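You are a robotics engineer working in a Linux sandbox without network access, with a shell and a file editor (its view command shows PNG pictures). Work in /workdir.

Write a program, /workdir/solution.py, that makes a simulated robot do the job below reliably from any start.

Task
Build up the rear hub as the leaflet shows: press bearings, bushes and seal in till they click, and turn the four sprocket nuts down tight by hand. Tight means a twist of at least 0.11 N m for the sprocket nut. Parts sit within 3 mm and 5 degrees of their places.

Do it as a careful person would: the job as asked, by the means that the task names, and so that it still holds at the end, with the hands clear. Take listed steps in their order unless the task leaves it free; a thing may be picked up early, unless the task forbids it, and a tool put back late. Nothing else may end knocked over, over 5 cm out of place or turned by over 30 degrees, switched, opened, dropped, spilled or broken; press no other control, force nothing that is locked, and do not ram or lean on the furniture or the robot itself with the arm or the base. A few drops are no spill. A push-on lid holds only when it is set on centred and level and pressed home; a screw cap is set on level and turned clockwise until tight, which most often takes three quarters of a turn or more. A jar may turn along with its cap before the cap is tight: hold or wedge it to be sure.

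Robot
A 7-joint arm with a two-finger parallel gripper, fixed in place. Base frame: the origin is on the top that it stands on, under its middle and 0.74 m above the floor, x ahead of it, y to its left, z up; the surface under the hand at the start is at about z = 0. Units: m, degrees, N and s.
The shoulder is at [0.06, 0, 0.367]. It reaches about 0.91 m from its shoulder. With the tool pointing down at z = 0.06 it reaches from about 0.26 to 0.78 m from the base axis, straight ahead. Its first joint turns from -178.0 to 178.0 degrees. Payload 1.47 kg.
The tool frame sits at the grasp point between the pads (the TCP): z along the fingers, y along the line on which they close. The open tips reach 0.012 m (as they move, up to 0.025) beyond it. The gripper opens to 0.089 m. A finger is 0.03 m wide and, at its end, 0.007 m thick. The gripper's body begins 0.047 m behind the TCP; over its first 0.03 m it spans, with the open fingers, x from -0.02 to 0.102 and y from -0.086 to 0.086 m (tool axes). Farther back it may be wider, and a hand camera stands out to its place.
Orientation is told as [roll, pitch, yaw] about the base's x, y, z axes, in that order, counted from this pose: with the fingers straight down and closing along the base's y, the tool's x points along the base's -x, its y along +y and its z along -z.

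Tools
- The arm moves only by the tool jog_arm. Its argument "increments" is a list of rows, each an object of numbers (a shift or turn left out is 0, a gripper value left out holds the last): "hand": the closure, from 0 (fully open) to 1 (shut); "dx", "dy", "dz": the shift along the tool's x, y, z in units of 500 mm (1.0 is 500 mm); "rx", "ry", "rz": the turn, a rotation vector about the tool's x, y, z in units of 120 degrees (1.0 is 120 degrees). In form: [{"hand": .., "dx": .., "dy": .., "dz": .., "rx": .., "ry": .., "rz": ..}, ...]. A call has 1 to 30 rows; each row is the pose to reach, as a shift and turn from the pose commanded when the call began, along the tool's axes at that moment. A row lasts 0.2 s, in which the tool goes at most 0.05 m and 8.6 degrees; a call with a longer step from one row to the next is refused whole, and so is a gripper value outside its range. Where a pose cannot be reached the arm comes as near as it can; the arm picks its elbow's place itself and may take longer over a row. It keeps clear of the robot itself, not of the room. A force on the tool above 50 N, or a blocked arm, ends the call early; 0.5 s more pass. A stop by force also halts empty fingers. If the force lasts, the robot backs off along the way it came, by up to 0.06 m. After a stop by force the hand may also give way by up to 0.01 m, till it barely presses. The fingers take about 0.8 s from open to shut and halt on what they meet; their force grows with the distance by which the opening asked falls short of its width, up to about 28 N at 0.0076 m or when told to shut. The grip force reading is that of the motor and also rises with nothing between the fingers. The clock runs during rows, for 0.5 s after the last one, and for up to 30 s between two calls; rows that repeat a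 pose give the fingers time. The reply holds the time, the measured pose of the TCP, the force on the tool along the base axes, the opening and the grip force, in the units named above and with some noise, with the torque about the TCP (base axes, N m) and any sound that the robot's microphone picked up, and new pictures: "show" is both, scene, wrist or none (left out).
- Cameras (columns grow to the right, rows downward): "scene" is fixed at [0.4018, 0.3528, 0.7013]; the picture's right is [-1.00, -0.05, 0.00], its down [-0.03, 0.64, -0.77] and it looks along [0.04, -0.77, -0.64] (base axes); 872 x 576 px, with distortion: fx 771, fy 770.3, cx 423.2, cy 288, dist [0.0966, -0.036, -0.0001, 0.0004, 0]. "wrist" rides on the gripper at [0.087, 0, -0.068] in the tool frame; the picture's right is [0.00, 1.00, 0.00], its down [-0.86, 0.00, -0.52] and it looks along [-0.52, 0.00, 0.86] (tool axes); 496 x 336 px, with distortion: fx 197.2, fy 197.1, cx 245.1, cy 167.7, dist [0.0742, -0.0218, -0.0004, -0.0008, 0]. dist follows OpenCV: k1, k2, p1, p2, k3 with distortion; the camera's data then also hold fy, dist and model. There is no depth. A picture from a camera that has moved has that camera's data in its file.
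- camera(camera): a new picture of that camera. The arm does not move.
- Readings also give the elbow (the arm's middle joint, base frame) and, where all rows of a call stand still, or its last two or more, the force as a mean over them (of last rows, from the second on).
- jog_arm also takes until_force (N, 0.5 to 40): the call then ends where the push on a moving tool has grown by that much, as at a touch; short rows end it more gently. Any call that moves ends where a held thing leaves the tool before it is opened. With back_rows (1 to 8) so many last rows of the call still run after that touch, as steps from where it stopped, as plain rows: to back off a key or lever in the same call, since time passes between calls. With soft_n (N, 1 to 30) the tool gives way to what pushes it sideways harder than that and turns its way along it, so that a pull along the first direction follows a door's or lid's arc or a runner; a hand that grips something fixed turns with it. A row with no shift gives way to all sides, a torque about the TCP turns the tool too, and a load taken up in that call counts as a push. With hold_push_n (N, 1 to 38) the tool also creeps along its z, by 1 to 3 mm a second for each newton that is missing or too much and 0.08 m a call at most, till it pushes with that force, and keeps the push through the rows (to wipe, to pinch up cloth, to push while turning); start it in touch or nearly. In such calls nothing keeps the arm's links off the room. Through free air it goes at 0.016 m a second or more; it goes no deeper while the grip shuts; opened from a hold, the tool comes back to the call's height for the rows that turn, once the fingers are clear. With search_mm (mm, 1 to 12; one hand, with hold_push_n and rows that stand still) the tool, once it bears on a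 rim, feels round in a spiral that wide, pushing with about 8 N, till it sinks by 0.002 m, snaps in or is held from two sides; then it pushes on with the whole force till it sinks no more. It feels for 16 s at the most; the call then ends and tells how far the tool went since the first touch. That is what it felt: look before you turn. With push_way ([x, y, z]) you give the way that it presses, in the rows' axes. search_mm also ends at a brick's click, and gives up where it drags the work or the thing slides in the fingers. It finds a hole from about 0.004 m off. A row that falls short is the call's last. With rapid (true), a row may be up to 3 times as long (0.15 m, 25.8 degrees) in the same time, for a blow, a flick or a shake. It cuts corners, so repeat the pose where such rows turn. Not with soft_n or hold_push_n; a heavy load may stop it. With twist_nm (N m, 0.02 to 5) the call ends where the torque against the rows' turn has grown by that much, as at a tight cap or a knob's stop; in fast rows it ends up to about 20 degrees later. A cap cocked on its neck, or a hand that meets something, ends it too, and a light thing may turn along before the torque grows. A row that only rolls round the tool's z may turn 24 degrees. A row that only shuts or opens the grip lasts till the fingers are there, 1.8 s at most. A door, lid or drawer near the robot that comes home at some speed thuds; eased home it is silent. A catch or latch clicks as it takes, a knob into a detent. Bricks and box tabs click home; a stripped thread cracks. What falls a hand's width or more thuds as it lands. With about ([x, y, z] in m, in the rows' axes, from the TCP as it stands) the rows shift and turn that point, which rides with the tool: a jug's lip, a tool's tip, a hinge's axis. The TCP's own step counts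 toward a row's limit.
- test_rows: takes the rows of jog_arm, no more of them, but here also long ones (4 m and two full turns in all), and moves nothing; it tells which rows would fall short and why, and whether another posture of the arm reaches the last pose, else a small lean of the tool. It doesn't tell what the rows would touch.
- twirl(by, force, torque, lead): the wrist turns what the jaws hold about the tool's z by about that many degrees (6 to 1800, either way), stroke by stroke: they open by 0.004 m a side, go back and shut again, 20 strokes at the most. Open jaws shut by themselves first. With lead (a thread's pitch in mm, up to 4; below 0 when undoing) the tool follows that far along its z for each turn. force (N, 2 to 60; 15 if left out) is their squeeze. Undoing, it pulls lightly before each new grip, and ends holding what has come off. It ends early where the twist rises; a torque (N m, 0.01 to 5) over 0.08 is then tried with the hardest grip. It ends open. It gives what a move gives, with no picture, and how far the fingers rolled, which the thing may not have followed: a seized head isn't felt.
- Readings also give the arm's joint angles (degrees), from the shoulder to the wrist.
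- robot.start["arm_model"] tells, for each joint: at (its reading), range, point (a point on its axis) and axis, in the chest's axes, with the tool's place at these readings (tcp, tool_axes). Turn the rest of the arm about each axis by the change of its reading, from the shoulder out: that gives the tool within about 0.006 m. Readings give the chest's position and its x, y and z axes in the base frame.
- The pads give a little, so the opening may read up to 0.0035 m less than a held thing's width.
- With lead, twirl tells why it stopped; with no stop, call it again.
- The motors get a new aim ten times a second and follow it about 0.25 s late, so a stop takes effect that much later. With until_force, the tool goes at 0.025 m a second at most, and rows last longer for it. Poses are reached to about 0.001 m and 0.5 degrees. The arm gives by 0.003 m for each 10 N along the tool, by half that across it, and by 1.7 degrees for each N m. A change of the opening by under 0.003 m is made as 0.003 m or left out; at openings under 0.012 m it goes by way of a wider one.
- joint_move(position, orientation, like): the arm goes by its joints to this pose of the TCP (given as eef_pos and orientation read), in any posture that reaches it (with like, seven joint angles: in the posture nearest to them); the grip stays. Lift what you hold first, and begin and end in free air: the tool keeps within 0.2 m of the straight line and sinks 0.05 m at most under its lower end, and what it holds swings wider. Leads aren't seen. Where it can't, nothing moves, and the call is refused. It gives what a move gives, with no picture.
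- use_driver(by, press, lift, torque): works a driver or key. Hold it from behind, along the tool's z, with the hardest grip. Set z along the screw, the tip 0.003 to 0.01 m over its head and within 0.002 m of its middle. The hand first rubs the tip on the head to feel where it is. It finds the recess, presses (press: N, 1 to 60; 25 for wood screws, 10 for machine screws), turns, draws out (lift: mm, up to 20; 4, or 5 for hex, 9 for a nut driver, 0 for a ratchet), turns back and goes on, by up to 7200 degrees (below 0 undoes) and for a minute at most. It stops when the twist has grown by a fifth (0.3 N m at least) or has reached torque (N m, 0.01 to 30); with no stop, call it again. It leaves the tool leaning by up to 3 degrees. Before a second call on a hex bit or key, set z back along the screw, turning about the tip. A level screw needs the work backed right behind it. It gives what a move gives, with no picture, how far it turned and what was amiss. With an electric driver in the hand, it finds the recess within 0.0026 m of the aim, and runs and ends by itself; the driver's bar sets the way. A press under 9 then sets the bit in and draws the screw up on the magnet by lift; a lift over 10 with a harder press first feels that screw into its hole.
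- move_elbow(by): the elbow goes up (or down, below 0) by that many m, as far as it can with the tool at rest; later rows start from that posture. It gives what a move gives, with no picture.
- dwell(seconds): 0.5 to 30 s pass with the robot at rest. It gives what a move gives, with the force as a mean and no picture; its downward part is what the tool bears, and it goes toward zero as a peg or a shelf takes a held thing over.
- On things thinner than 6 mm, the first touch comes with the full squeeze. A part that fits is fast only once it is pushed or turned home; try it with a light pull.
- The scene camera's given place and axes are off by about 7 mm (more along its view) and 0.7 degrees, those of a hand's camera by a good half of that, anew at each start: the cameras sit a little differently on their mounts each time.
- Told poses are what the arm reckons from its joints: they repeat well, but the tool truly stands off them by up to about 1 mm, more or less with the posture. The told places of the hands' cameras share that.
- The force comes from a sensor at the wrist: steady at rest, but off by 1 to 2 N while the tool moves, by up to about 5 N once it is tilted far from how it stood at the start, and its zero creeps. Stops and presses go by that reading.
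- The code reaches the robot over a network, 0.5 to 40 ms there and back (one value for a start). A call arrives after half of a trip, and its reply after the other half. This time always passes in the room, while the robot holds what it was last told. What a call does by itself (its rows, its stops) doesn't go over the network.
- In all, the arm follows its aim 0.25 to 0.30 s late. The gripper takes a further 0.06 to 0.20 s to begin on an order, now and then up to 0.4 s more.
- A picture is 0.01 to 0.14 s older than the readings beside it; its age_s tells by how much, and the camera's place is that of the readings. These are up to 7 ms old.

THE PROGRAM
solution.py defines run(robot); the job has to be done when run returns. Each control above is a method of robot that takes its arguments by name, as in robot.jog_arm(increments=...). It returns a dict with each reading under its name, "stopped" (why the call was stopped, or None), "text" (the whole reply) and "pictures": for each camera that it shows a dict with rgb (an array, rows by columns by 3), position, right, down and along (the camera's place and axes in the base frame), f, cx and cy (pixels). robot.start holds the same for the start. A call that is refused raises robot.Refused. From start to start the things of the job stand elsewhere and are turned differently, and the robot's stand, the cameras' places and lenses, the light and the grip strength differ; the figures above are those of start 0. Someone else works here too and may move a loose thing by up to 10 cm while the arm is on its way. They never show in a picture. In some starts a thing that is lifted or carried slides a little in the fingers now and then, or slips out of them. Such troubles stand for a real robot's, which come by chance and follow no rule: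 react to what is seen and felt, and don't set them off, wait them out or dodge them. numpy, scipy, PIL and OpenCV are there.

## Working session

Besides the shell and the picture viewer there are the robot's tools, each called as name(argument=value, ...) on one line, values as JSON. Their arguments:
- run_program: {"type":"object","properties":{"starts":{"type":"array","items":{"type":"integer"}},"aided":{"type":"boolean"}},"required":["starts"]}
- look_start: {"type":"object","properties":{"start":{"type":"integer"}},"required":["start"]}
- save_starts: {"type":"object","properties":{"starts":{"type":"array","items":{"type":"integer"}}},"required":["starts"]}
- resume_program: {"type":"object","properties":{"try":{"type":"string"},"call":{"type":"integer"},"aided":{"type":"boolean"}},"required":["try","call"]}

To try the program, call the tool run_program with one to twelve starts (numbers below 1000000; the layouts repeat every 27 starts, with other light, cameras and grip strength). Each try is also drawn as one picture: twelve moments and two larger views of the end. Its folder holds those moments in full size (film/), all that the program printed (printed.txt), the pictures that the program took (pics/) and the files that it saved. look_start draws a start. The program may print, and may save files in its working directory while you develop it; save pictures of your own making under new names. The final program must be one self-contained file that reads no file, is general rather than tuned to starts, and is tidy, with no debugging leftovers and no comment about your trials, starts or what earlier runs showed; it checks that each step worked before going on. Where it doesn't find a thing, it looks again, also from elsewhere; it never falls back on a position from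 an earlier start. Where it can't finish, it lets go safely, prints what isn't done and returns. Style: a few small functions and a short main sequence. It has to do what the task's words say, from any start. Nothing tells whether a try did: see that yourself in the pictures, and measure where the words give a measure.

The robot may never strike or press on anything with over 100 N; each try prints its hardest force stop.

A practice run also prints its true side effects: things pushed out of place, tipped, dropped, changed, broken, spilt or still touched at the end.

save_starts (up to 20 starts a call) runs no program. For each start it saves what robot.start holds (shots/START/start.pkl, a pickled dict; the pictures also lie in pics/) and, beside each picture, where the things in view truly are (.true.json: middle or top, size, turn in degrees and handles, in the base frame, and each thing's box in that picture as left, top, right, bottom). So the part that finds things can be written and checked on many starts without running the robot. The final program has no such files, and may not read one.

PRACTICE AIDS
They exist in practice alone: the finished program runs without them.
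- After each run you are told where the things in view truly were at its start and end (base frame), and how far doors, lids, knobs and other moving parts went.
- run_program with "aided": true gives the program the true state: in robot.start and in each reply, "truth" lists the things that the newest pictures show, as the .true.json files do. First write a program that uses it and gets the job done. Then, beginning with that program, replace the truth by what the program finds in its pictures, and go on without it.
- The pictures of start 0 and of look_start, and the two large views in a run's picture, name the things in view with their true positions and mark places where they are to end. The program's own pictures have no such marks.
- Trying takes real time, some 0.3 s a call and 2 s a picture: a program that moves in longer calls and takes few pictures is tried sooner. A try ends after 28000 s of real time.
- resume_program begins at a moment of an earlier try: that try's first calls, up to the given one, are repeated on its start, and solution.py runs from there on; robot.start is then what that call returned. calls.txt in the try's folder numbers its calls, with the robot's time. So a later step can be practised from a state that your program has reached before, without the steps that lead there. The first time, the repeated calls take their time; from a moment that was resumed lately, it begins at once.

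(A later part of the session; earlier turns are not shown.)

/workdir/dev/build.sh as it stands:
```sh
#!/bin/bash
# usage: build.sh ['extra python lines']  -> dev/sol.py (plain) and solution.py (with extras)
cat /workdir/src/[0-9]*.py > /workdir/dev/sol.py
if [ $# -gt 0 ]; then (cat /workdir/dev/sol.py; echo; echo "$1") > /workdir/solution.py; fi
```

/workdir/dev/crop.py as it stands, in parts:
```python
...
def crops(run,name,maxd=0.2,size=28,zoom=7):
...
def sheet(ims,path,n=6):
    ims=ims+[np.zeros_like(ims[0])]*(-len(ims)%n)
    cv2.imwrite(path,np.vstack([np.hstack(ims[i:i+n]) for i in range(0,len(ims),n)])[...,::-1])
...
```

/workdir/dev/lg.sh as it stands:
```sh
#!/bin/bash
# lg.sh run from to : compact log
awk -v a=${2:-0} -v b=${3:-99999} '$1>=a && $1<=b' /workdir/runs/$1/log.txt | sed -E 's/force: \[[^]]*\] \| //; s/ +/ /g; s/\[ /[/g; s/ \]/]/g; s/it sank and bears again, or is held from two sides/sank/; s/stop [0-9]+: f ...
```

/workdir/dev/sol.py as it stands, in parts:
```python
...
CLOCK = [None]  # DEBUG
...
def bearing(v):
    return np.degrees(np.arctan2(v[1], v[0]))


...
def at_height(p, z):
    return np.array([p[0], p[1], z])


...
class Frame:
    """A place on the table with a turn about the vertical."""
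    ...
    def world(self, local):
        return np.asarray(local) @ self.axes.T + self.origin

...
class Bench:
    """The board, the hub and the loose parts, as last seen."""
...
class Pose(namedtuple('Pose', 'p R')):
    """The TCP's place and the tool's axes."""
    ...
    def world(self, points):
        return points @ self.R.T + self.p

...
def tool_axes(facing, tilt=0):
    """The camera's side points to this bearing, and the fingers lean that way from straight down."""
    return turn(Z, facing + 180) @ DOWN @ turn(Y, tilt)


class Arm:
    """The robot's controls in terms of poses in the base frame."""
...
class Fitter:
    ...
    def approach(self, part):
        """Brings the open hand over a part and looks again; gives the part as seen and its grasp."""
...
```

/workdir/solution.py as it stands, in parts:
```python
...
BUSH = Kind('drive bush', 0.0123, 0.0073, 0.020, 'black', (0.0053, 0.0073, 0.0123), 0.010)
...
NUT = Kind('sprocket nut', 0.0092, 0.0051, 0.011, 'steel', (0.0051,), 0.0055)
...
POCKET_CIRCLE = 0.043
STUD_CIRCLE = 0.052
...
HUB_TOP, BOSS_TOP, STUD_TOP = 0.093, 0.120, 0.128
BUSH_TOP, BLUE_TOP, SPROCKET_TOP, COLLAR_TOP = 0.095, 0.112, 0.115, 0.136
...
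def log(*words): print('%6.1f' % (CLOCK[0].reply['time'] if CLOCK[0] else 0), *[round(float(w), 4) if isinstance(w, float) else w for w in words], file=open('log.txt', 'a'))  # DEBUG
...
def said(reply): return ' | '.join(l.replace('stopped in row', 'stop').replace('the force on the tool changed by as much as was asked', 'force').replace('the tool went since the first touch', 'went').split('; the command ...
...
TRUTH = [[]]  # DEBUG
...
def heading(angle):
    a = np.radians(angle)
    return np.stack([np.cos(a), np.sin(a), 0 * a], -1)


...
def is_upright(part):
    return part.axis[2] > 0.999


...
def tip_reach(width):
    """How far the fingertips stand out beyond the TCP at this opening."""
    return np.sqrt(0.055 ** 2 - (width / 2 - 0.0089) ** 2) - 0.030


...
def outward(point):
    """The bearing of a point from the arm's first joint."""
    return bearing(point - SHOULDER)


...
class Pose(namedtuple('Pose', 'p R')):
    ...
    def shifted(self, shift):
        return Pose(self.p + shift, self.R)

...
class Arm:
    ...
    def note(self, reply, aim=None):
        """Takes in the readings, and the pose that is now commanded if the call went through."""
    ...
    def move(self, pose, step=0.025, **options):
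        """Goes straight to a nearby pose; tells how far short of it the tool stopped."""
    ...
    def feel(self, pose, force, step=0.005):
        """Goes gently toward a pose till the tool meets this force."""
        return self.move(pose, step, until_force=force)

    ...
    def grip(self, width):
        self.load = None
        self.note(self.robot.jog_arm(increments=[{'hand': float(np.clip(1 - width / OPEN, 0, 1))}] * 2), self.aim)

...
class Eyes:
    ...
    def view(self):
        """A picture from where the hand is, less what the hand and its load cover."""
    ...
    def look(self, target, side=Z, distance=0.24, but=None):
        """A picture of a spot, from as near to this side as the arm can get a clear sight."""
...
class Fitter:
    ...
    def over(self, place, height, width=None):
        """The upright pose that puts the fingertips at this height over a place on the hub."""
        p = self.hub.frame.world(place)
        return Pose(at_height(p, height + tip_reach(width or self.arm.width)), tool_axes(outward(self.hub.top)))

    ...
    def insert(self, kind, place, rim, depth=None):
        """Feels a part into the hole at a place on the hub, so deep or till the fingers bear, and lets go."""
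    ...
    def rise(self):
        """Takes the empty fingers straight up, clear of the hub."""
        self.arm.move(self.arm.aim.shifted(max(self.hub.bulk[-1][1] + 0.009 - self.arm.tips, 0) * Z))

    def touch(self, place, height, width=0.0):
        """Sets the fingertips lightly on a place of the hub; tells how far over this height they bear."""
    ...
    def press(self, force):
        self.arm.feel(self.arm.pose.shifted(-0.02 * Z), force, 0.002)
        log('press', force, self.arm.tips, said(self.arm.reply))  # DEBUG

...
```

View /workdir/runs/016_start4/film.png

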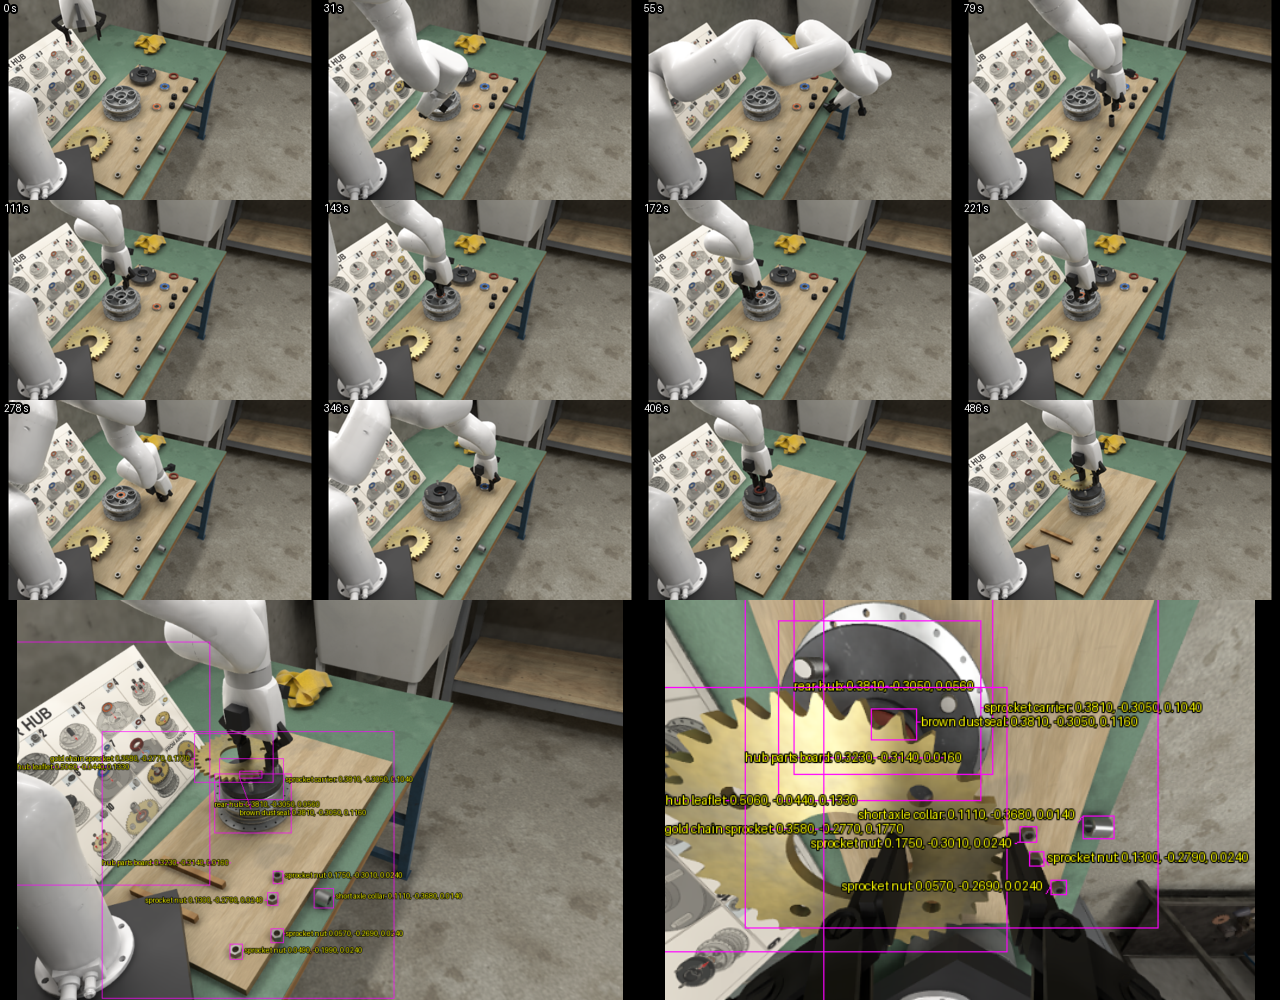

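```bash
cd /workdir
cat > dev/tr3.py <<'E'
def TRIAL(f):
    import json
    arm, eyes, bench = f.arm, f.eyes, f.bench
    T = arm.robot.start['truth']
    def flipped(p): return min(T, key=lambda t: np.linalg.norm(np.array(t['centre']) - p.centre))['tilt'] == 180
    def show(name):
        eyes.view(); log('   truth', [(t['centre'], t['tilt'], t['yaw']) for t in TRUTH[0] if name in t['name'] and t['centre'][2] > 0.045])
    def closeups(p):
        for side in (Z, Z + 1.2 * heading(outward(p.centre) + 90), Z + 3 * heading(bench.board.yaw - 90)):
            with suppress(Lost): eyes.look(p.centre, side, 0.15, p)
    fb = [p for p in bench.parts if p.kind is BUSH and flipped(p)]
    if fb:
        closeups(fb[0]); closeups([p for p in bench.parts if p.kind is BUSH and not flipped(p) and is_upright(p)][0])
        bench.parts = [p for p in bench.parts if p.kind is not BUSH or p is fb[0]]
        place = POCKET_CIRCLE * heading(45)
        f.insert(BUSH, place, HUB_TOP); f.touch(place, BUSH_TOP); f.press(34); f.rise(); show('bush')
        arm.grip(0.036); arm.move(f.over(place, arm.tips)); arm.feel(f.over(place, HUB_TOP - 0.002, 0.0245), 3, 0.001); log('tips', arm.tips, tip_reach(0.036), tip_reach(0.0245))
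        arm.move(arm.pose.shifted((0.0003 + tip_reach(0.0245) - tip_reach(arm.width)) * Z)); log('tips', arm.tips)
        arm.grip(0); log('gripped', arm.width, arm.tips, said(arm.reply)); arm.move(arm.aim.shifted(0.04 * Z), 0.005); log('lifted', arm.width); show('bush')
        return
    nuts = [p for p in bench.parts if p.kind is NUT and is_upright(p)]
    pair = [[p for p in nuts if flipped(p)][0], [p for p in nuts if not flipped(p)][0]]
    for p in pair: closeups(p)
    f.hub = bench.carrier
    for i, p in enumerate(pair):
        bench.parts = [q for q in bench.parts if q.kind is not NUT] + [p]
        place = STUD_CIRCLE * heading(45 + 180 * i)
        f.insert(NUT, place, 0.067, 0.004); show('nut')
        arm.note(arm.robot.twirl(by=720, torque=0.18, lead=1.5)); log('twirl', arm.tips, arm.joints, said(arm.reply)); show('nut')
        f.rise()
E
dev/build.sh "$(cat dev/tr3.py)"; python -c "import ast;ast.parse(open('solution.py').read())"
```

```text
(no output)
```

run_program(starts=[20,17], aided=true)

```text
start 20: the program ran to its end; ended at 119 s after 78 calls; force stops 0; side effects: none; picture: runs/017_start20/film.png
truly, at the start (base frame, m): rear hub middle [0.483, 0.087, 0.056], turned -86.0 degrees; dark spacer tube middle [0.567, -0.027, 0.043], turned -20.0 degrees; sprocket carrier middle [0.72, 0.081, 0.043], turned 0.0 degrees; short axle collar middle [0.668, -0.179, 0.014], turned 2.0 degrees; gold chain sprocket middle [0.285, 0.056, 0.035], turned 0.0 degrees; orange wheel bearing middle [0.625, -0.044, 0.024], turned 0.0 degrees; rubber drive bush middle [0.515, -0.139, 0.028], turned 75.0 degrees; rubber drive bush middle [0.568, -0.088, 0.028], turned 32.0 degrees; rubber drive bush middle [0.715, -0.112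, 0.028], turned 0.0 degrees; rubber drive bush middle [0.759, -0.193, 0.01], turned 178.0 degrees; blue carrier bearing middle [0.7, -0.044, 0.025], turned 0.0 degrees; brown dust seal middle [0.796, -0.024, 0.022], turned -167.0 degrees; sprocket nut middle [0.225, -0.106, 0.024], turned 0.0 degrees; sprocket nut middle [0.339, -0.11, 0.024], turned -34.0 degrees; sprocket nut middle [0.365, -0.163, 0.009], turned -176.0 degrees; sprocket nut middle [0.377, -0.105, 0.024], turned 94.0 degrees
truly, at the end (base frame, m): rear hub middle [0.483, 0.087, 0.056], turned -86.0 degrees; dark spacer tube middle [0.567, -0.027, 0.043], turned -20.0 degrees; sprocket carrier middle [0.72, 0.081, 0.043], turned 0.0 degrees; short axle collar middle [0.668, -0.179, 0.014], turned 2.0 degrees; gold chain sprocket middle [0.285, 0.056, 0.035], turned 0.0 degrees; orange wheel bearing middle [0.625, -0.044, 0.024], turned 0.0 degrees; rubber drive bush middle [0.515, -0.139, 0.028], turned 75.0 degrees; rubber drive bush middle [0.568, -0.088, 0.028], turned 32.0 degrees; rubber drive bush middle [0.715, -0.112, 0.028], turned 0.0 degrees; rubber drive bush middle [0.512, 0.119, 0.085], turned -157.0 degrees; blue carrier bearing middle [0.7, -0.044, 0.025], turned 0.0 degrees; brown dust seal middle [0.796, -0.024, 0.022], turned -167.0 degrees; sprocket nut middle [0.225, -0.106, 0.024], turned 0.0 degrees; sprocket nut middle [0.339, -0.11, 0.024], turned -34.0 degrees; sprocket nut middle [0.365, -0.163, 0.009], turned -176.0 degrees; sprocket nut middle [0.377, -0.105, 0.024], turned 94.0 degrees

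start 17: the program crashed; ended at 68 s after 44 calls; force stops 0; side effects: none; picture: runs/017_start17/film.png
truly, at the start (base frame, m): rear hub middle [0.393, -0.314, 0.056], turned -45.0 degrees; dark spacer tube middle [0.439, -0.583, 0.043], turned -178.0 degrees; sprocket carrier middle [0.566, -0.452, 0.043], turned -45.0 degrees; short axle collar middle [0.31, -0.523, 0.03], turned 48.0 degrees; gold chain sprocket middle [0.241, -0.162, 0.035], turned -45.0 degrees; orange wheel bearing middle [0.411, -0.473, 0.024], turned -45.0 degrees; rubber drive bush middle [0.346, -0.465, 0.028], turned -81.0 degrees; rubber drive bush middle [0.368, -0.528, 0.028], turned 127.0 degrees; rubber drive bush middle [0.392, -0.606, 0.028], turned -104.0 degrees; rubber drive bush middle [0.513, -0.67, 0.01], turned 35.0 degrees; blue carrier bearing middle [0.464, -0.526, 0.025], turned -45.0 degrees; brown dust seal middle [0.547, -0.592, 0.022], turned -78.0 degrees; sprocket nut middle [0.052, -0.28, 0.009], turned -84.0 degrees; sprocket nut middle [0.167, -0.307, 0.024], turned 21.0 degrees; sprocket nut middle [0.115, -0.381, 0.006], turned -108.0 degrees; sprocket nut middle [0.205, -0.355, 0.024], turned -45.0 degrees
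truly, at the end (base frame, m): rear hub middle [0.393, -0.314, 0.056], turned -45.0 degrees; dark spacer tube middle [0.439, -0.583, 0.043], turned -178.0 degrees; sprocket carrier middle [0.566, -0.452, 0.043], turned -45.0 degrees; short axle collar middle [0.31, -0.523, 0.03], turned 48.0 degrees; gold chain sprocket middle [0.241, -0.162, 0.035], turned -45.0 degrees; rubber drive bush middle [0.368, -0.528, 0.028], turned 127.0 degrees; rubber drive bush middle [0.392, -0.606, 0.028], turned -104.0 degrees; rubber drive bush middle [0.513, -0.67, 0.01], turned 35.0 degrees; brown dust seal middle [0.547, -0.592, 0.022], turned -78.0 degrees; sprocket nut middle [0.052, -0.28, 0.009], turned -84.0 degrees; sprocket nut middle [0.167, -0.307, 0.024], turned 21.0 degrees; sprocket nut middle [0.17, -0.421, 0.006], turned -105.0 degrees; sprocket nut middle [0.205, -0.355, 0.024], turned -45.0 degrees; hub parts board middle [0.358, -0.349, 0.016], turned -45.0 degrees
Traceback (most recent call last):
  File "solution.py", line 1507, in run
    if TRIAL: return TRIAL(fitter)  # DEBUG
                     ~~~~~^^^^^^^^
  File "solution.py", line 1546, in TRIAL
    f.insert(NUT, place, 0.067, 0.004); show('nut')
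    ~~~~~~~~^^^^^^^^^^^^^^^^^^^^^^^^^^
  File "solution.py", line 1324, in insert
    self.fetch(kind)
    ~~~~~~~~~~^^^^^^
  File "solution.py", line 1281, in fetch
    self.pick(part, grasp)
    ~~~~~~~~~^^^^^^^^^^^^^
  File "solution.py", line 1271, in pick
    self.close_on(grasp, part.kind.name, SEAL_GRIP if part.kind is SEAL else 0)
    ~~~~~~~~~~~~~^^^^^^^^^^^^^^^^^^^^^^^^^^^^^^^^^^^^^^^^^^^^^^^^^^^^^^^^^^^^^^
  File "solution.py", line 1268, in close_on
    raise Lost(f'the fingers missed the {name}')
<run_path>.Lost: the fingers missed the sprocket nut
```

```bash
cd /workdir; W=260 dev/lg.sh 017_start20 36 200; grep HEARD runs/017_start20/log.txt; echo; W=260 dev/lg.sh 017_start17 36 200; cd dev; python - <<'E'
from crop import *
a=crops('017_start20','bush',0.17,30,7); b=crops('017_start17','nut',0.17,20,10.5)
sheet(a[:6]+b[:6],'o.png')
E
```

```text
 53.2 grasp [0. -0. 0.0204] facing 0.0 tilt 10.0 0.0376 10
 59.4 refit 1 drive bush [0.7595 -0.1928 0.01] tilt 0 to 0 score 1.14 [-0.5 -0.25 0.] [true e bush off [0.5 0.2 0.] tilt 180 yaw 178.0]
 59.4 centred [true e bush off [0.7 -0. 0.] tilt 180 yaw 178.0]
 63.9 closed drive bush short 0.0002 w 0.0249 28.0 [0.1, 0.0, 0.1]
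 71.8 stood down [0.456 -0.069 0.018] short -0.0001 w 0.0249
 74.3 grasp [0. 0. 0.0249] facing 0.0 tilt 0.0 0.0376 None
 77.2 refit 1 drive bush [0.4558 -0.0683 0.028] tilt 0 to 0 score 1.34 [-0.25 0.75 0.] [true e bush off [0.8 -0.3 -0.] tilt 180 yaw -176.0]
 77.2 centred [true e bush off [1.4 -0.9 -0.] tilt 180 yaw -176.0]
 81.9 closed drive bush short 0.0006 w 0.0249 27.8 [0.0, 0.1, 0.8]
 86.4 confirm hub 0.7468 [0.0736 0.0916 0.0604] yaw 3.696 [true ar hub off [0.6 -0.1 -56.] tilt 0 yaw -86.0]
 92.0 lowered drive bush bottom -2.5853 force: [0.2, 0.1, 0.0]
 101.0 searched sunk 9.4853 [-0.8783 0.922] went: [-0.0013, 0.0009, 0.0001] | stop 2: sank
 108.0 touch off 0.2249 F
 110.4 press 34 0.095 F
 111.1 truth [([0.512, 0.119, 0.085], 180, -156.0)]
 116.5 tips 0.0936 0.0242 0.0249
 117.2 tips 0.0945
 118.5 gripped 0.0 0.0952 force: [0.3, -0.5, 2.2]
 119.3 stopped stopped in row 3: the held thing left the tool; the commanded pose is now the measured one
 119.3 lifted 0.0
 119.3 truth [([0.512, 0.119, 0.085], 180, -157.0)]

 56.8 grasp [0. 0. 0.025] facing 0.0 tilt 0.0 0.0314 None
 60.8 refit 1 sprocket nut [0.1153 -0.3809 0.0055] tilt 0 to 0 score 0.90 [0.5 0.5 0.] [true et nut off [0.3 0.1 -0.5] tilt 180 yaw -108.0]
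 60.8 centred [true et nut off [0.5 -0.1 -0.5] tilt 180 yaw -108.0]
 65.6 closed sprocket nut short 0.0007 w 0.0 22.3 [0.0, 0.0, 0.1]
```

View /workdir/dev/o.png

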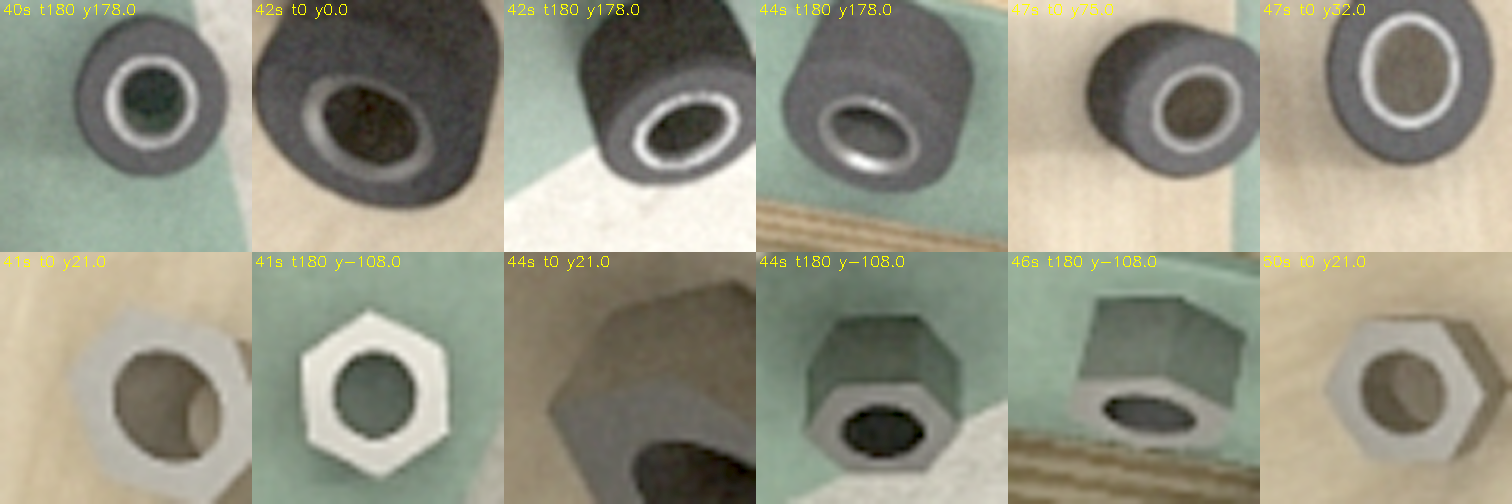

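```bash
cd /workdir; tail -n 12 runs/017_start20/calls.txt | tr '\n' ';'; cat > dev/tr4.py <<'E'
def run(robot):
    arm = Arm(robot, Bench(Frame(0.5, 0.0, 0))); CLOCK[0] = arm
    arm.grip(0.031)
    p0 = arm.pose
    def truth(): return [(t['centre'], t['tilt']) for t in robot.camera(camera='wrist')['truth'] if 'bush' in t['name'] and t['centre'][2] > 0.045]
    for push, w in ((3, 0.022), (3, 0.019), (3, 0), (8, 0.022), (8, 0), (0, 0.022)):
        arm.grip(0.031); arm.move(Pose(at_height(p0.p, 0.098 + tip_reach(0.031)), p0.R))
        arm.feel(Pose(at_height(p0.p, 0.090 + tip_reach(0.031)), p0.R), 3, 0.001); a = arm.tips
        if push: arm.move(arm.pose.shifted(-0.0003 * push * Z))
        b = arm.tips, arm.reply['force']
        arm.grip(w); c = arm.width, arm.tips, arm.reply['force'], arm.reply['finger_force']
        arm.move(arm.pose.shifted(0.012 * Z), 0.002)
        log(push, w, 'touch', a, 'pushed', b, 'closed', c, 'lifted', arm.width, truth())
        if arm.width > 0.022:
            arm.move(arm.pose.shifted(-0.008 * Z), 0.002)
E
dev/build.sh "$(cat dev/tr4.py)"
```

```text
67 104.9 s jog_arm;68 108.0 s jog_arm;69 110.4 s jog_arm;70 111.1 s jog_arm;71 111.1 s camera;72 112.7 s jog_arm;73 113.4 s jog_arm;74 116.5 s jog_arm;75 117.2 s jog_arm;76 118.5 s jog_arm;77 119.3 s jog_arm;78 119.3 s camera;
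```

resume_program(try="017_start20", call=73, aided=true)

```text
start 20: the program ran to its end; ended at 164 s after 45 calls; force stops 0; side effects: none; picture: runs/018_start20/film.png
truly, at the start (base frame, m): rear hub middle [0.483, 0.087, 0.056], turned -86.0 degrees; dark spacer tube middle [0.567, -0.027, 0.043], turned -20.0 degrees; sprocket carrier middle [0.72, 0.081, 0.043], turned 0.0 degrees; short axle collar middle [0.668, -0.179, 0.014], turned 2.0 degrees; gold chain sprocket middle [0.285, 0.056, 0.035], turned 0.0 degrees; orange wheel bearing middle [0.625, -0.044, 0.024], turned 0.0 degrees; rubber drive bush middle [0.515, -0.139, 0.028], turned 75.0 degrees; rubber drive bush middle [0.568, -0.088, 0.028], turned 32.0 degrees; rubber drive bush middle [0.715, -0.112, 0.028], turned 0.0 degrees; rubber drive bush middle [0.759, -0.193, 0.01], turned 178.0 degrees; blue carrier bearing middle [0.7, -0.044, 0.025], turned 0.0 degrees; brown dust seal middle [0.796, -0.024, 0.022], turned -167.0 degrees; sprocket nut middle [0.225, -0.106, 0.024], turned 0.0 degrees; sprocket nut middle [0.339, -0.11, 0.024], turned -34.0 degrees; sprocket nut middle [0.365, -0.163, 0.009], turned -176.0 degrees; sprocket nut middle [0.377, -0.105, 0.024], turned 94.0 degrees
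truly, at the end (base frame, m): rear hub middle [0.483, 0.087, 0.056], turned -86.0 degrees; dark spacer tube middle [0.567, -0.027, 0.043], turned -20.0 degrees; sprocket carrier middle [0.72, 0.081, 0.043], turned 0.0 degrees; short axle collar middle [0.668, -0.179, 0.014], turned 2.0 degrees; gold chain sprocket middle [0.285, 0.056, 0.035], turned 0.0 degrees; orange wheel bearing middle [0.625, -0.044, 0.024], turned 0.0 degrees; rubber drive bush middle [0.515, -0.139, 0.028], turned 75.0 degrees; rubber drive bush middle [0.568, -0.088, 0.028], turned 32.0 degrees; rubber drive bush middle [0.715, -0.112, 0.028], turned 0.0 degrees; rubber drive bush middle [0.512, 0.119, 0.085], turned -168.0 degrees; blue carrier bearing middle [0.7, -0.044, 0.025], turned 0.0 degrees; brown dust seal middle [0.796, -0.024, 0.022], turned -167.0 degrees; sprocket nut middle [0.225, -0.106, 0.024], turned 0.0 degrees; sprocket nut middle [0.339, -0.11, 0.024], turned -34.0 degrees; sprocket nut middle [0.365, -0.163, 0.009], turned -176.0 degrees; sprocket nut middle [0.377, -0.105, 0.024], turned 94.0 degrees
```

```bash
cd /workdir; W=300 dev/lg.sh $(ls runs | tail -1)
```

```text
 122.2 3 0.022 touch 0.0935 pushed (np.float64(0.09348544150137254), [-0.7, 0.1, 2.7]) closed (0.0227, np.float64(0.09355459527858584), [-0.9, -1.1, 3.6], 1.6) lifted 0.0221 [([0.511, 0.119, 0.085], 180)]
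 130.9 stopped stopped in row 4: the held thing left the tool; the commanded pose is now the measured one
 130.9 3 0.019 touch 0.0934 pushed (np.float64(0.09338544150137254), [-0.8, 0.1, 2.3]) closed (0.0204, np.float64(0.09481536578279347), [-0.5, -0.5, 5.7], 3.2) lifted 0.0188 [([0.511, 0.119, 0.085], 180)]
 138.5 stopped stopped in row 5: the held thing left the tool; the commanded pose is now the measured one
 138.5 3 0 touch 0.0934 pushed (np.float64(0.09330350285961563), [-0.4, 0.0, 2.4]) closed (0.0, np.float64(0.09512486757270877), [-0.4, -0.5, 5.9], 22.5) lifted 0.0 [([0.512, 0.119, 0.085], 180)]
 146.7 8 0.022 touch 0.0932 pushed (np.float64(0.09308544150137255), [-1.7, -0.1, 4.5]) closed (0.0227, np.float64(0.09335459527858586), [-1.0, 0.0, 5.4], 2.1) lifted 0.0221 [([0.512, 0.119, 0.085], 180)]
 155.2 stopped stopped in row 4: the held thing left the tool; the commanded pose is now the measured one
 155.2 8 0 touch 0.0936 pushed (np.float64(0.09350350285961562), [-1.6, 0.2, 4.2]) closed (0.0, np.float64(0.09512486757270877), [-1.3, -1.5, 7.4], 21.6) lifted 0.0 [([0.512, 0.119, 0.085], 180)]
 162.3 0 0.022 touch 0.0934 pushed (np.float64(0.09338544150137254), [-0.1, 0.4, -0.2]) closed (0.0221, np.float64(0.09344203879327401), [-0.2, 0.3, 0.8], 0.2) lifted 0.0221 [([0.512, 0.119, 0.085], 180)]
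```

```bash
cd /workdir; cat > dev/tr4.py <<'E'
def run(robot):
    arm = Arm(robot, Bench(Frame(0.5, 0.0, 0))); CLOCK[0] = arm
    p0 = arm.pose
    facing = bearing(p0.R[:, 0])
    arm.grip(0.031)
    def truth(): return [(t['centre'], t['tilt']) for t in robot.camera(camera='wrist')['truth'] if 'bush' in t['name'] and t['centre'][2] > 0.045]
    for tilt, cx, w in ((15, -0.013, 0.021), (30, -0.014, 0.021), (45, -0.0145, 0.021), (45, -0.013, 0.021), (58, -0.015, 0.021), (58, -0.013, 0.021)):
        R = tool_axes(facing, tilt); corner = np.array([cx, 0, tip_reach(0.028) - 0.001])
        at = lambda z: Pose(at_height(p0.p, z) - R @ corner, R)
        arm.move(arm.pose.shifted(0.01 * Z)); arm.grip(0.030); arm.move(at(0.105)); arm.move(at(0.099))
        arm.feel(at(0.090), 2, 0.0005); a = arm.pose.world(corner)[2]
        b = arm.reply['force']
        arm.grip(w); c = arm.width, arm.pose.world(corner)[2], arm.reply['force'], arm.reply['finger_force']
        arm.move(arm.pose.shifted(0.012 * Z), 0.002)
        log(tilt, cx, 'touch', a, b, 'closed', *c, 'lifted', arm.width, truth())
        if arm.width > w + 0.0007:
            arm.move(arm.pose.shifted(-0.008 * Z), 0.002)
        arm.grip(0.030)
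E
dev/build.sh "$(cat dev/tr4.py)"
```

```text
(no output)
```

resume_program(try="017_start20", call=73, aided=true)

```text
start 20: the program ran to its end; ended at 176 s after 55 calls; force stops 0; side effects: none; picture: runs/019_start20/film.png
truly, at the start (base frame, m): rear hub middle [0.483, 0.087, 0.056], turned -86.0 degrees; dark spacer tube middle [0.567, -0.027, 0.043], turned -20.0 degrees; sprocket carrier middle [0.72, 0.081, 0.043], turned 0.0 degrees; short axle collar middle [0.668, -0.179, 0.014], turned 2.0 degrees; gold chain sprocket middle [0.285, 0.056, 0.035], turned 0.0 degrees; orange wheel bearing middle [0.625, -0.044, 0.024], turned 0.0 degrees; rubber drive bush middle [0.515, -0.139, 0.028], turned 75.0 degrees; rubber drive bush middle [0.568, -0.088, 0.028], turned 32.0 degrees; rubber drive bush middle [0.715, -0.112, 0.028], turned 0.0 degrees; rubber drive bush middle [0.759, -0.193, 0.01], turned 178.0 degrees; blue carrier bearing middle [0.7, -0.044, 0.025], turned 0.0 degrees; brown dust seal middle [0.796, -0.024, 0.022], turned -167.0 degrees; sprocket nut middle [0.225, -0.106, 0.024], turned 0.0 degrees; sprocket nut middle [0.339, -0.11, 0.024], turned -34.0 degrees; sprocket nut middle [0.365, -0.163, 0.009], turned -176.0 degrees; sprocket nut middle [0.377, -0.105, 0.024], turned 94.0 degrees
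truly, at the end (base frame, m): rear hub middle [0.483, 0.087, 0.056], turned -86.0 degrees; dark spacer tube middle [0.567, -0.027, 0.043], turned -20.0 degrees; sprocket carrier middle [0.72, 0.081, 0.043], turned 0.0 degrees; short axle collar middle [0.668, -0.179, 0.014], turned 2.0 degrees; gold chain sprocket middle [0.285, 0.056, 0.035], turned 0.0 degrees; orange wheel bearing middle [0.625, -0.044, 0.024], turned 0.0 degrees; rubber drive bush middle [0.515, -0.139, 0.028], turned 75.0 degrees; rubber drive bush middle [0.568, -0.088, 0.028], turned 32.0 degrees; rubber drive bush middle [0.715, -0.112, 0.028], turned 0.0 degrees; rubber drive bush middle [0.511, 0.12, 0.085], turned -162.0 degrees; blue carrier bearing middle [0.7, -0.044, 0.025], turned 0.0 degrees; brown dust seal middle [0.796, -0.024, 0.022], turned -167.0 degrees; sprocket nut middle [0.225, -0.106, 0.024], turned 0.0 degrees; sprocket nut middle [0.339, -0.11, 0.024], turned -34.0 degrees; sprocket nut middle [0.365, -0.163, 0.009], turned -176.0 degrees; sprocket nut middle [0.377, -0.105, 0.024], turned 94.0 degrees
```

```bash
cd /workdir; W=300 dev/lg.sh $(ls runs | tail -1)
```

```text
 123.7 15 -0.013 touch 0.0943 [0.1, 0.1, 0.3] closed 0.0216 0.0953 [-0.6, 0.4, 2.4] 1.7 lifted 0.0207 [([0.512, 0.119, 0.085], 180)]
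 133.8 30 -0.014 touch 0.0947 [0.3, 0.2, 0.2] closed 0.0216 0.0955 [-0.2, -0.9, 2.7] 1.6 lifted 0.0207 [([0.512, 0.119, 0.085], 180)]
 144.5 45 -0.0145 touch 0.094 [0.2, 0.2, 0.3] closed 0.0221 0.095 [0.2, 0.4, 2.7] 1.9 lifted 0.0207 [([0.512, 0.119, 0.085], 180)]
 154.8 45 -0.013 touch 0.0955 [0.2, 0.4, 0.2] closed 0.0221 0.0962 [0.7, -0.5, 2.5] 2.0 lifted 0.0213 [([0.511, 0.12, 0.085], 180)]
 165.1 stopped stopped in row 4: the held thing left the tool; the commanded pose is now the measured one
 165.1 58 -0.015 touch 0.0934 [0.2, 0.4, 0.6] closed 0.0216 0.0947 [0.3, 0.5, 2.9] 1.5 lifted 0.0204 [([0.511, 0.119, 0.085], 180)]
 174.5 stopped stopped in row 4: the held thing left the tool; the commanded pose is now the measured one
 174.5 58 -0.013 touch 0.0953 [0.1, 0.1, 0.3] closed 0.0227 0.0958 [0.4, 0.3, 2.4] 5.3 lifted 0.0204 [([0.511, 0.12, 0.085], 180)]
```

```bash
cd /workdir; cat > dev/tr4.py <<'E'
def TRIAL(f):
    arm, eyes, bench = f.arm, f.eyes, f.bench
    def flipped(p): return min(T, key=lambda t: np.linalg.norm(np.array(t['centre']) - p.centre))['tilt'] == 180
    def show(name):
        eyes.view(); log('   truth', [(t['centre'], t['tilt'], t['yaw']) for t in TRUTH[0] if name in t['name'] and t['centre'][2] > 0.045])
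    T = arm.robot.start['truth']
    fb = [p for p in bench.parts if p.kind is BUSH and flipped(p)]
    if fb:
        for p in [min(fb, key=effort), min([p for p in bench.parts if p.kind is BUSH and not flipped(p) and is_upright(p)], key=effort)]:
            log('flipped', flipped(p))
            p, grasp = f.approach(p); R = grasp.pose.R
            at = lambda z, w: Pose(at_height(p.centre, z + tip_reach(w)), R)
            top = p.centre[2] + 0.01
            arm.grip(0); arm.move(at(top + 0.004, 0)); arm.feel(at(top - 0.003, 0), 2, 0.0005); top = arm.tips; log('top', top)
            for depth in (0.001, 0.0015, 0.002, 0.003, 0.004):
                arm.move(at(top + 0.004, 0.03)); arm.grip(0.031); arm.move(at(top - depth, 0.0245), 0.002); a = top - (arm.pose.p[2] - tip_reach(0.0245))
                arm.grip(0.021); log('depth', a * 1e3, 'w', arm.width, 'after', (top - arm.tips) * 1e3, arm.reply['force'], arm.reply['finger_force'])
                arm.grip(0.031)
            arm.move(at(top + 0.05, 0.03))
        return
    nuts = [p for p in bench.parts if p.kind is NUT and is_upright(p)]
    pair = [[p for p in nuts if flipped(p)][0], [p for p in nuts if not flipped(p)][0]]
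    f.hub = bench.carrier
    for i, p in enumerate(pair):
        bench.parts = [q for q in bench.parts if q.kind is not NUT] + [p]
        place = STUD_CIRCLE * heading(45 + 180 * i)
        f.insert(NUT, place, 0.067, 0.004); show('nut')
        arm.note(arm.robot.twirl(by=720, torque=0.18, lead=1.5)); log('twirl', arm.tips, arm.joints, said(arm.reply)); show('nut')
        f.rise()
E
dev/build.sh "$(cat dev/tr4.py)"
```

```text
(no output)
```

run_program(starts=[8,10], aided=true)

```text
start 8: the program ran to its end; ended at 116 s after 88 calls; force stops 0; side effects: none; picture: runs/020_start8/film.png
truly, at the start (base frame, m): rear hub middle [0.479, -0.222, 0.056], turned -46.0 degrees; dark spacer tube middle [0.476, -0.454, 0.043], turned 53.0 degrees; sprocket carrier middle [0.651, -0.361, 0.043], turned -46.0 degrees; short axle collar middle [0.345, -0.344, 0.03], turned -19.0 degrees; gold chain sprocket middle [0.329, -0.068, 0.035], turned -46.0 degrees; orange wheel bearing middle [0.468, -0.371, 0.024], turned 43.0 degrees; rubber drive bush middle [0.4, -0.394, 0.028], turned 92.0 degrees; rubber drive bush middle [0.391, -0.506, 0.012], turned -92.0 degrees; rubber drive bush middle [0.448, -0.549, 0.01], turned -82.0 degrees; rubber drive bush middle [0.591, -0.614, 0.01], turned 68.0 degrees; blue carrier bearing middle [0.547, -0.434, 0.025], turned -46.0 degrees; brown dust seal middle [0.613, -0.483, 0.022], turned 70.0 degrees; sprocket nut middle [0.163, -0.186, 0.024], turned -55.0 degrees; sprocket nut middle [0.211, -0.179, 0.024], turned -46.0 degrees; sprocket nut middle [0.213, -0.237, 0.024], turned 78.0 degrees; sprocket nut middle [0.285, -0.309, 0.024], turned -170.0 degrees
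truly, at the end (base frame, m): rear hub middle [0.479, -0.222, 0.056], turned -46.0 degrees; dark spacer tube middle [0.476, -0.454, 0.043], turned 53.0 degrees; sprocket carrier middle [0.651, -0.361, 0.043], turned -46.0 degrees; short axle collar middle [0.345, -0.344, 0.03], turned -19.0 degrees; gold chain sprocket middle [0.329, -0.068, 0.035], turned -46.0 degrees; orange wheel bearing middle [0.468, -0.371, 0.024], turned 43.0 degrees; rubber drive bush middle [0.396, -0.307, 0.028], turned 91.0 degrees; rubber drive bush middle [0.391, -0.506, 0.012], turned -92.0 degrees; rubber drive bush middle [0.447, -0.551, 0.01], turned -88.0 degrees; rubber drive bush middle [0.591, -0.614, 0.01], turned 68.0 degrees; blue carrier bearing middle [0.547, -0.434, 0.025], turned -46.0 degrees; sprocket nut middle [0.163, -0.186, 0.024], turned -55.0 degrees; sprocket nut middle [0.211, -0.179, 0.024], turned -46.0 degrees; sprocket nut middle [0.213, -0.237, 0.024], turned 78.0 degrees; sprocket nut middle [0.285, -0.309, 0.024], turned -170.0 degrees; hub parts board middle [0.443, -0.257, 0.016], turned -46.0 degrees

start 10: the program ran to its end; ended at 205 s after 57 calls; force stops 0; side effects: none; picture: runs/020_start10/film.png
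truly, at the start (base frame, m): rear hub middle [0.407, -0.208, 0.056], turned 63.0 degrees; dark spacer tube middle [0.359, -0.359, 0.043], turned -122.0 degrees; sprocket carrier middle [0.564, -0.383, 0.043], turned -45.0 degrees; short axle collar middle [0.429, -0.518, 0.03], turned 54.0 degrees; gold chain sprocket middle [0.238, -0.094, 0.035], turned -45.0 degrees; orange wheel bearing middle [0.408, -0.405, 0.024], turned -45.0 degrees; rubber drive bush middle [0.338, -0.395, 0.028], turned -125.0 degrees; rubber drive bush middle [0.36, -0.545, 0.012], turned -44.0 degrees; rubber drive bush middle [0.402, -0.551, 0.028], turned -136.0 degrees; rubber drive bush middle [0.534, -0.599, 0.01], turned -145.0 degrees; blue carrier bearing middle [0.461, -0.458, 0.025], turned -45.0 degrees; brown dust seal middle [0.516, -0.513, 0.022], turned -45.0 degrees; sprocket nut middle [0.076, -0.21, 0.024], turned -76.0 degrees; sprocket nut middle [0.14, -0.205, 0.024], turned 145.0 degrees; sprocket nut middle [0.191, -0.251, 0.024], turned -160.0 degrees; sprocket nut middle [0.202, -0.397, 0.006], turned 178.0 degrees
truly, at the end (base frame, m): rear hub middle [0.407, -0.208, 0.056], turned 63.0 degrees; dark spacer tube middle [0.359, -0.359, 0.043], turned -122.0 degrees; sprocket carrier middle [0.571, -0.382, 0.043], turned -48.0 degrees; short axle collar middle [0.429, -0.518, 0.03], turned 54.0 degrees; gold chain sprocket middle [0.238, -0.094, 0.035], turned -45.0 degrees; orange wheel bearing middle [0.408, -0.405, 0.024], turned -45.0 degrees; rubber drive bush middle [0.338, -0.395, 0.028], turned -125.0 degrees; rubber drive bush middle [0.36, -0.545, 0.012], turned -44.0 degrees; rubber drive bush middle [0.402, -0.551, 0.028], turned -136.0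 degrees; rubber drive bush middle [0.534, -0.599, 0.01], turned -145.0 degrees; blue carrier bearing middle [0.461, -0.458, 0.025], turned -45.0 degrees; brown dust seal middle [0.516, -0.513, 0.022], turned -45.0 degrees; sprocket nut middle [0.076, -0.21, 0.024], turned -76.0 degrees; sprocket nut middle [0.14, -0.205, 0.024], turned 145.0 degrees; sprocket nut middle [0.519, -0.379, 0.066], turned -129.0 degrees; hub parts board middle [0.355, -0.281, 0.016], turned -45.0 degrees
```

```bash
cd /workdir; W=300 dev/lg.sh 020_start8 35;  W=400 dev/lg.sh 020_start10 35
```

```text
 42.0 refit 1 drive bush [0.4467 -0.5495 0.01] tilt 0 to 0 score 1.31 [-0.75 -1.25 0.] [true e bush off [-1.3 -0.5 0.] tilt 180 yaw -82.0]
 42.0 centred [true e bush off [-1.7 -0.5 0.] tilt 180 yaw -82.0]
 47.7 top 0.0197
 52.1 depth 1.0228 w 0.0211 after 0.3001 [-0.3, 0.5, 2.5] 0.1
 57.2 depth 1.5228 w 0.0211 after 0.6001 [0.1, -1.3, 1.1] 0.6
 62.7 depth 2.2228 w 0.02 after 0.3139 [-0.4, 0.0, 3.0] 1.6
 68.2 depth 2.5228 w 0.0229 after 1.4657 [0.4, 0.5, 1.8] 5.5
 74.4 depth 3.8228 w 0.0241 after 3.8346 [-0.2, -0.2, 0.4] 8.5
 77.0 flipped False
 77.0 grasp [0. 0. 0.0249] facing 0.0 tilt 0.0 0.0376 None
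 81.5 refit 1 drive bush [0.3998 -0.3934 0.028] tilt 0 to 0 score 1.38 [0.5 -0.5 0.] [true e bush off [-0.2 0.6 -0.] tilt 0 yaw 92.0]
 81.5 centred [true e bush off [-0. 0.2 -0.] tilt 0 yaw 92.0]
 87.3 top 0.035
 92.1 depth 1.4228 w 0.0207 after 1.5058 [0.0, 0.1, 0.4] 0.1
 97.4 depth 1.3228 w 0.0207 after 1.4058 [-0.1, -0.3, 0.0] 0.1
 102.7 depth 2.4228 w 0.0207 after 2.6058 [-0.2, -0.1, -0.1] 0.0
 108.2 depth 3.2228 w 0.0207 after 3.3058 [-0.5, 0.1, -0.3] 0.1
 113.5 depth 4.2228 w 0.0207 after 4.3058 [0.0, -0.1, 0.2] 0.1
 37.0 locate sprocket 0.9386 [0.108 0.0287 0.0431] yaw 315.1156 [true rocket off [1.1 0.5 -35.] tilt 0 yaw -45.0]
 40.7 locate carrier 0.7704 [0.1987 0.0013 0.1078] yaw 315.1803 [true arrier off [0.8 -0. -43.] tilt 0 yaw -45.0]
 40.7 blue bearing [0.4625 -0.4573 0.025] tilt 0 to 0 score 0.49
 40.7 orange bearing [0.4097 -0.4046 0.024] tilt 0 to 0 score 0.32
 40.7 dust seal [0.5171 -0.5124 0.022] tilt 0 to 0 score 0.70
 40.7 axle collar [0.4305 -0.5177 0.03] tilt 0 to 0 score 0.84
 40.7 drive bush [0.3392 -0.3953 0.028] tilt 0 to 0 score 1.30
 40.7 drive bush [0.4031 -0.5503 0.028] tilt 0 to 0 score 1.03
 40.7 drive bush [0.3615 -0.5438 0.0123] tilt 90 to 46 score 1.10
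 40.7 sprocket nut [0.2027 -0.3969 0.0055] tilt 0 to 0 score 1.09
 40.7 sprocket nut [0.1921 -0.2508 0.0235] tilt 0 to 0 score 1.12
 40.7 drive bush [0.5351 -0.5984 0.01] tilt 0 to 0 score 0.98
 40.7 spacer tube [0.3598 -0.3596 0.043] tilt 0 to 0 score 1.70
 40.7 sprocket nut [0.1409 -0.2046 0.0235] tilt 0 to 0 score 1.06
 40.7 sprocket nut [0.0776 -0.2103 0.0235] tilt 0 to 0 score 1.07
 40.7 spacer tube [-0.0584 -0.1006 0.011] tilt 90 to 0 score 0.40
 40.7 grasp [0. 0. 0.025] facing 15.0 tilt 0.0 0.0314 None
 50.2 refit 1 sprocket nut [0.2029 -0.3964 0.0055] tilt 0 to 0 score 0.89 [0.25 0.5 0.] [true et nut off [0.9 0.6 -0.5] tilt 180 yaw 178.0]
 50.2 centred [true et nut off [0.5 0.6 -0.5] tilt 180 yaw 178.0]
 55.0 closed sprocket nut short 0.0008 w 0.0196 28.3 [-0.6, -0.4, 0.7]
 59.7 confirm carrier 0.7991 [-0.3127 -0.0078 -0.1609] yaw 315.0194 [true arrier off [0.5 -0. -43.] tilt 0 yaw -45.0]
 64.7 lowered sprocket nut bottom -1.2955 F
 82.4 searched sunk 4.7972 [-0.3705 -0.8724] went: [0.0, -0.0007, -0.0003]
 83.6 truth [([0.616, -0.384, 0.068], 180, -174.0)]
 132.9 twirl 0.0633 [-32.2 59.1 -3.9 66.7 4. 54.7 1.2] fingers rolled: 720.0 | strokes: 6
 132.9 truth [([0.615, -0.385, 0.065], 180, 172.0)]
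 133.8 grasp [0. 0. 0.025] facing 0.0 tilt 0.0 0.0314 None
 138.4 refit 1 sprocket nut [0.1919 -0.2508 0.0235] tilt 0 to 0 score 0.94 [-0.25 0. 0.] [true et nut off [0.9 0.2 -0.5] tilt 0 yaw -160.0]
 138.4 centred [true et nut off [0.7 -0. -0.5] tilt 0 yaw -160.0]
 143.1 closed sprocket nut short 0.0005 w 0.0172 28.1 [-0.9, -0.4, 0.3]
 146.8 confirm carrier 0.7599 [-0.086 -1.6754 0.3747] yaw 315.3941 [true arrier off [1.4 0.3 -43.] tilt 0 yaw -45.0]
 151.7 lowered sprocket nut bottom -1.3992 F
 162.9 searched sunk 4.7977 [6.2143 6.2782] went: [0.0066, 0.0067, -0.0032]
 164.0 truth [([0.519, -0.38, 0.069], 0, -128.0), ([0.623, -0.384, 0.065], 180, 169.0)]
 204.5 twirl 0.0653 [-7.7 51.8 -39.1 94.1 41.2 49.5 154.7] fingers rolled: 720.0 | strokes: 5
 204.5 truth [([0.519, -0.379, 0.066], 0, -129.0), ([0.623, -0.385, 0.065], 180, 169.0)]
```

```bash
cd /workdir; cat > dev/tr4.py <<'E'
def run(robot):
    arm = Arm(robot, Bench(Frame(0.443, -0.257, -46))); CLOCK[0] = arm
    R = arm.pose.R
    for c, top, d in (([0.396, -0.307], 0.038, 0.0245), ([0.345, -0.344], 0.042, 0.028), ([0.468, -0.371], 0.030, 0.040)):
        at = lambda z, w: Pose(at_height(c, z + tip_reach(w)), R)
        arm.move(at(0.075, 0)); arm.grip(0); arm.move(at(top + 0.004, 0)); arm.feel(at(top - 0.003, 0), 2, 0.0005); top = arm.tips; log('top', top)
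        for depth in (0.001, 0.0015, 0.002, 0.003):
            arm.move(at(top + 0.004, 0.03)); arm.grip(d + 0.007); arm.move(at(top - depth, d), 0.002); a = top - (arm.pose.p[2] - tip_reach(d))
            arm.grip(d - 0.0035); log('depth', a * 1e3, 'w', arm.width, 'after', (top - arm.tips) * 1e3, arm.reply['force'], arm.reply['finger_force'])
            arm.grip(d + 0.007)
        arm.move(at(0.075, 0.03))
E
dev/build.sh "$(cat dev/tr4.py)"
```

```text
(no output)
```

resume_program(try="020_start8", call=88)

```text
start 8: the program ran to its end; ended at 204 s after 75 calls; force stops 0; side effects: none; picture: runs/021_start8/film.png
truly, at the start (base frame, m): rear hub middle [0.479, -0.222, 0.056], turned -46.0 degrees; dark spacer tube middle [0.476, -0.454, 0.043], turned 53.0 degrees; sprocket carrier middle [0.651, -0.361, 0.043], turned -46.0 degrees; short axle collar middle [0.345, -0.344, 0.03], turned -19.0 degrees; gold chain sprocket middle [0.329, -0.068, 0.035], turned -46.0 degrees; orange wheel bearing middle [0.468, -0.371, 0.024], turned 43.0 degrees; rubber drive bush middle [0.4, -0.394, 0.028], turned 92.0 degrees; rubber drive bush middle [0.391, -0.506, 0.012], turned -92.0 degrees; rubber drive bush middle [0.448, -0.549, 0.01], turned -82.0 degrees; rubber drive bush middle [0.591, -0.614, 0.01], turned 68.0 degrees; blue carrier bearing middle [0.547, -0.434, 0.025], turned -46.0 degrees; brown dust seal middle [0.613, -0.483, 0.022], turned 70.0 degrees; sprocket nut middle [0.163, -0.186, 0.024], turned -55.0 degrees; sprocket nut middle [0.211, -0.179, 0.024], turned -46.0 degrees; sprocket nut middle [0.213, -0.237, 0.024], turned 78.0 degrees; sprocket nut middle [0.285, -0.309, 0.024], turned -170.0 degrees
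truly, at the end (base frame, m): rear hub middle [0.479, -0.222, 0.056], turned -46.0 degrees; dark spacer tube middle [0.476, -0.454, 0.043], turned 53.0 degrees; sprocket carrier middle [0.651, -0.361, 0.043], turned -46.0 degrees; short axle collar middle [0.346, -0.345, 0.03], turned -19.0 degrees; gold chain sprocket middle [0.329, -0.068, 0.035], turned -46.0 degrees; orange wheel bearing middle [0.468, -0.371, 0.024], turned 43.0 degrees; rubber drive bush middle [0.397, -0.306, 0.028], turned 93.0 degrees; rubber drive bush middle [0.391, -0.506, 0.012], turned -92.0 degrees; rubber drive bush middle [0.447, -0.551, 0.01], turned -88.0 degrees; rubber drive bush middle [0.591, -0.614, 0.01], turned 68.0 degrees; blue carrier bearing middle [0.547, -0.434, 0.025], turned -46.0 degrees; brown dust seal middle [0.613, -0.483, 0.022], turned 70.0 degrees; sprocket nut middle [0.163, -0.186, 0.024], turned -55.0 degrees; sprocket nut middle [0.211, -0.179, 0.024], turned -46.0 degrees; sprocket nut middle [0.213, -0.237, 0.024], turned 78.0 degrees; sprocket nut middle [0.285, -0.309, 0.024], turned -170.0 degrees
```

```bash
cd /workdir; W=300 dev/lg.sh $(ls runs | tail -1)
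```

```text
 121.8 top 0.0379
 126.4 depth 1.7228 w 0.0211 after 1.2001 [-0.6, -1.5, 1.7] 0.6
 131.7 depth 1.9228 w 0.0226 after 1.5725 [0.0, 0.6, 1.6] 6.9
 137.0 depth 2.3228 w 0.0233 after 2.2561 [0.1, 0.0, 0.6] 4.5
 142.5 depth 3.1228 w 0.0237 after 2.9457 [-0.1, -0.4, 0.5] 7.5
 150.6 top 0.0418
 155.2 depth 0.5879 w 0.0252 after 0.3003 [0.2, 0.1, 1.4] 0.7
 160.5 depth 1.8879 w 0.0248 after 0.5134 [-0.6, 0.3, 3.0] 1.6
 165.8 depth 2.1879 w 0.0255 after 0.89 [-0.5, 0.3, 2.5] 2.1
 171.1 depth 3.4879 w 0.0281 after 3.3832 [-0.1, -0.2, 0.4] 10.5
 180.5 top 0.0298
 185.3 depth 1.7931 w 0.0366 after 0.6156 [0.0, 0.1, 1.4] 0.1
 190.6 depth 1.4931 w 0.0374 after 0.6447 [0.1, -0.2, 2.0] 0.5
 195.9 depth 2.5931 w 0.0366 after 0.8156 [0.1, -0.4, 2.8] 1.8
 201.4 depth 3.4931 w 0.0396 after 2.334 [-0.7, 0.7, 2.5] 10.1
```

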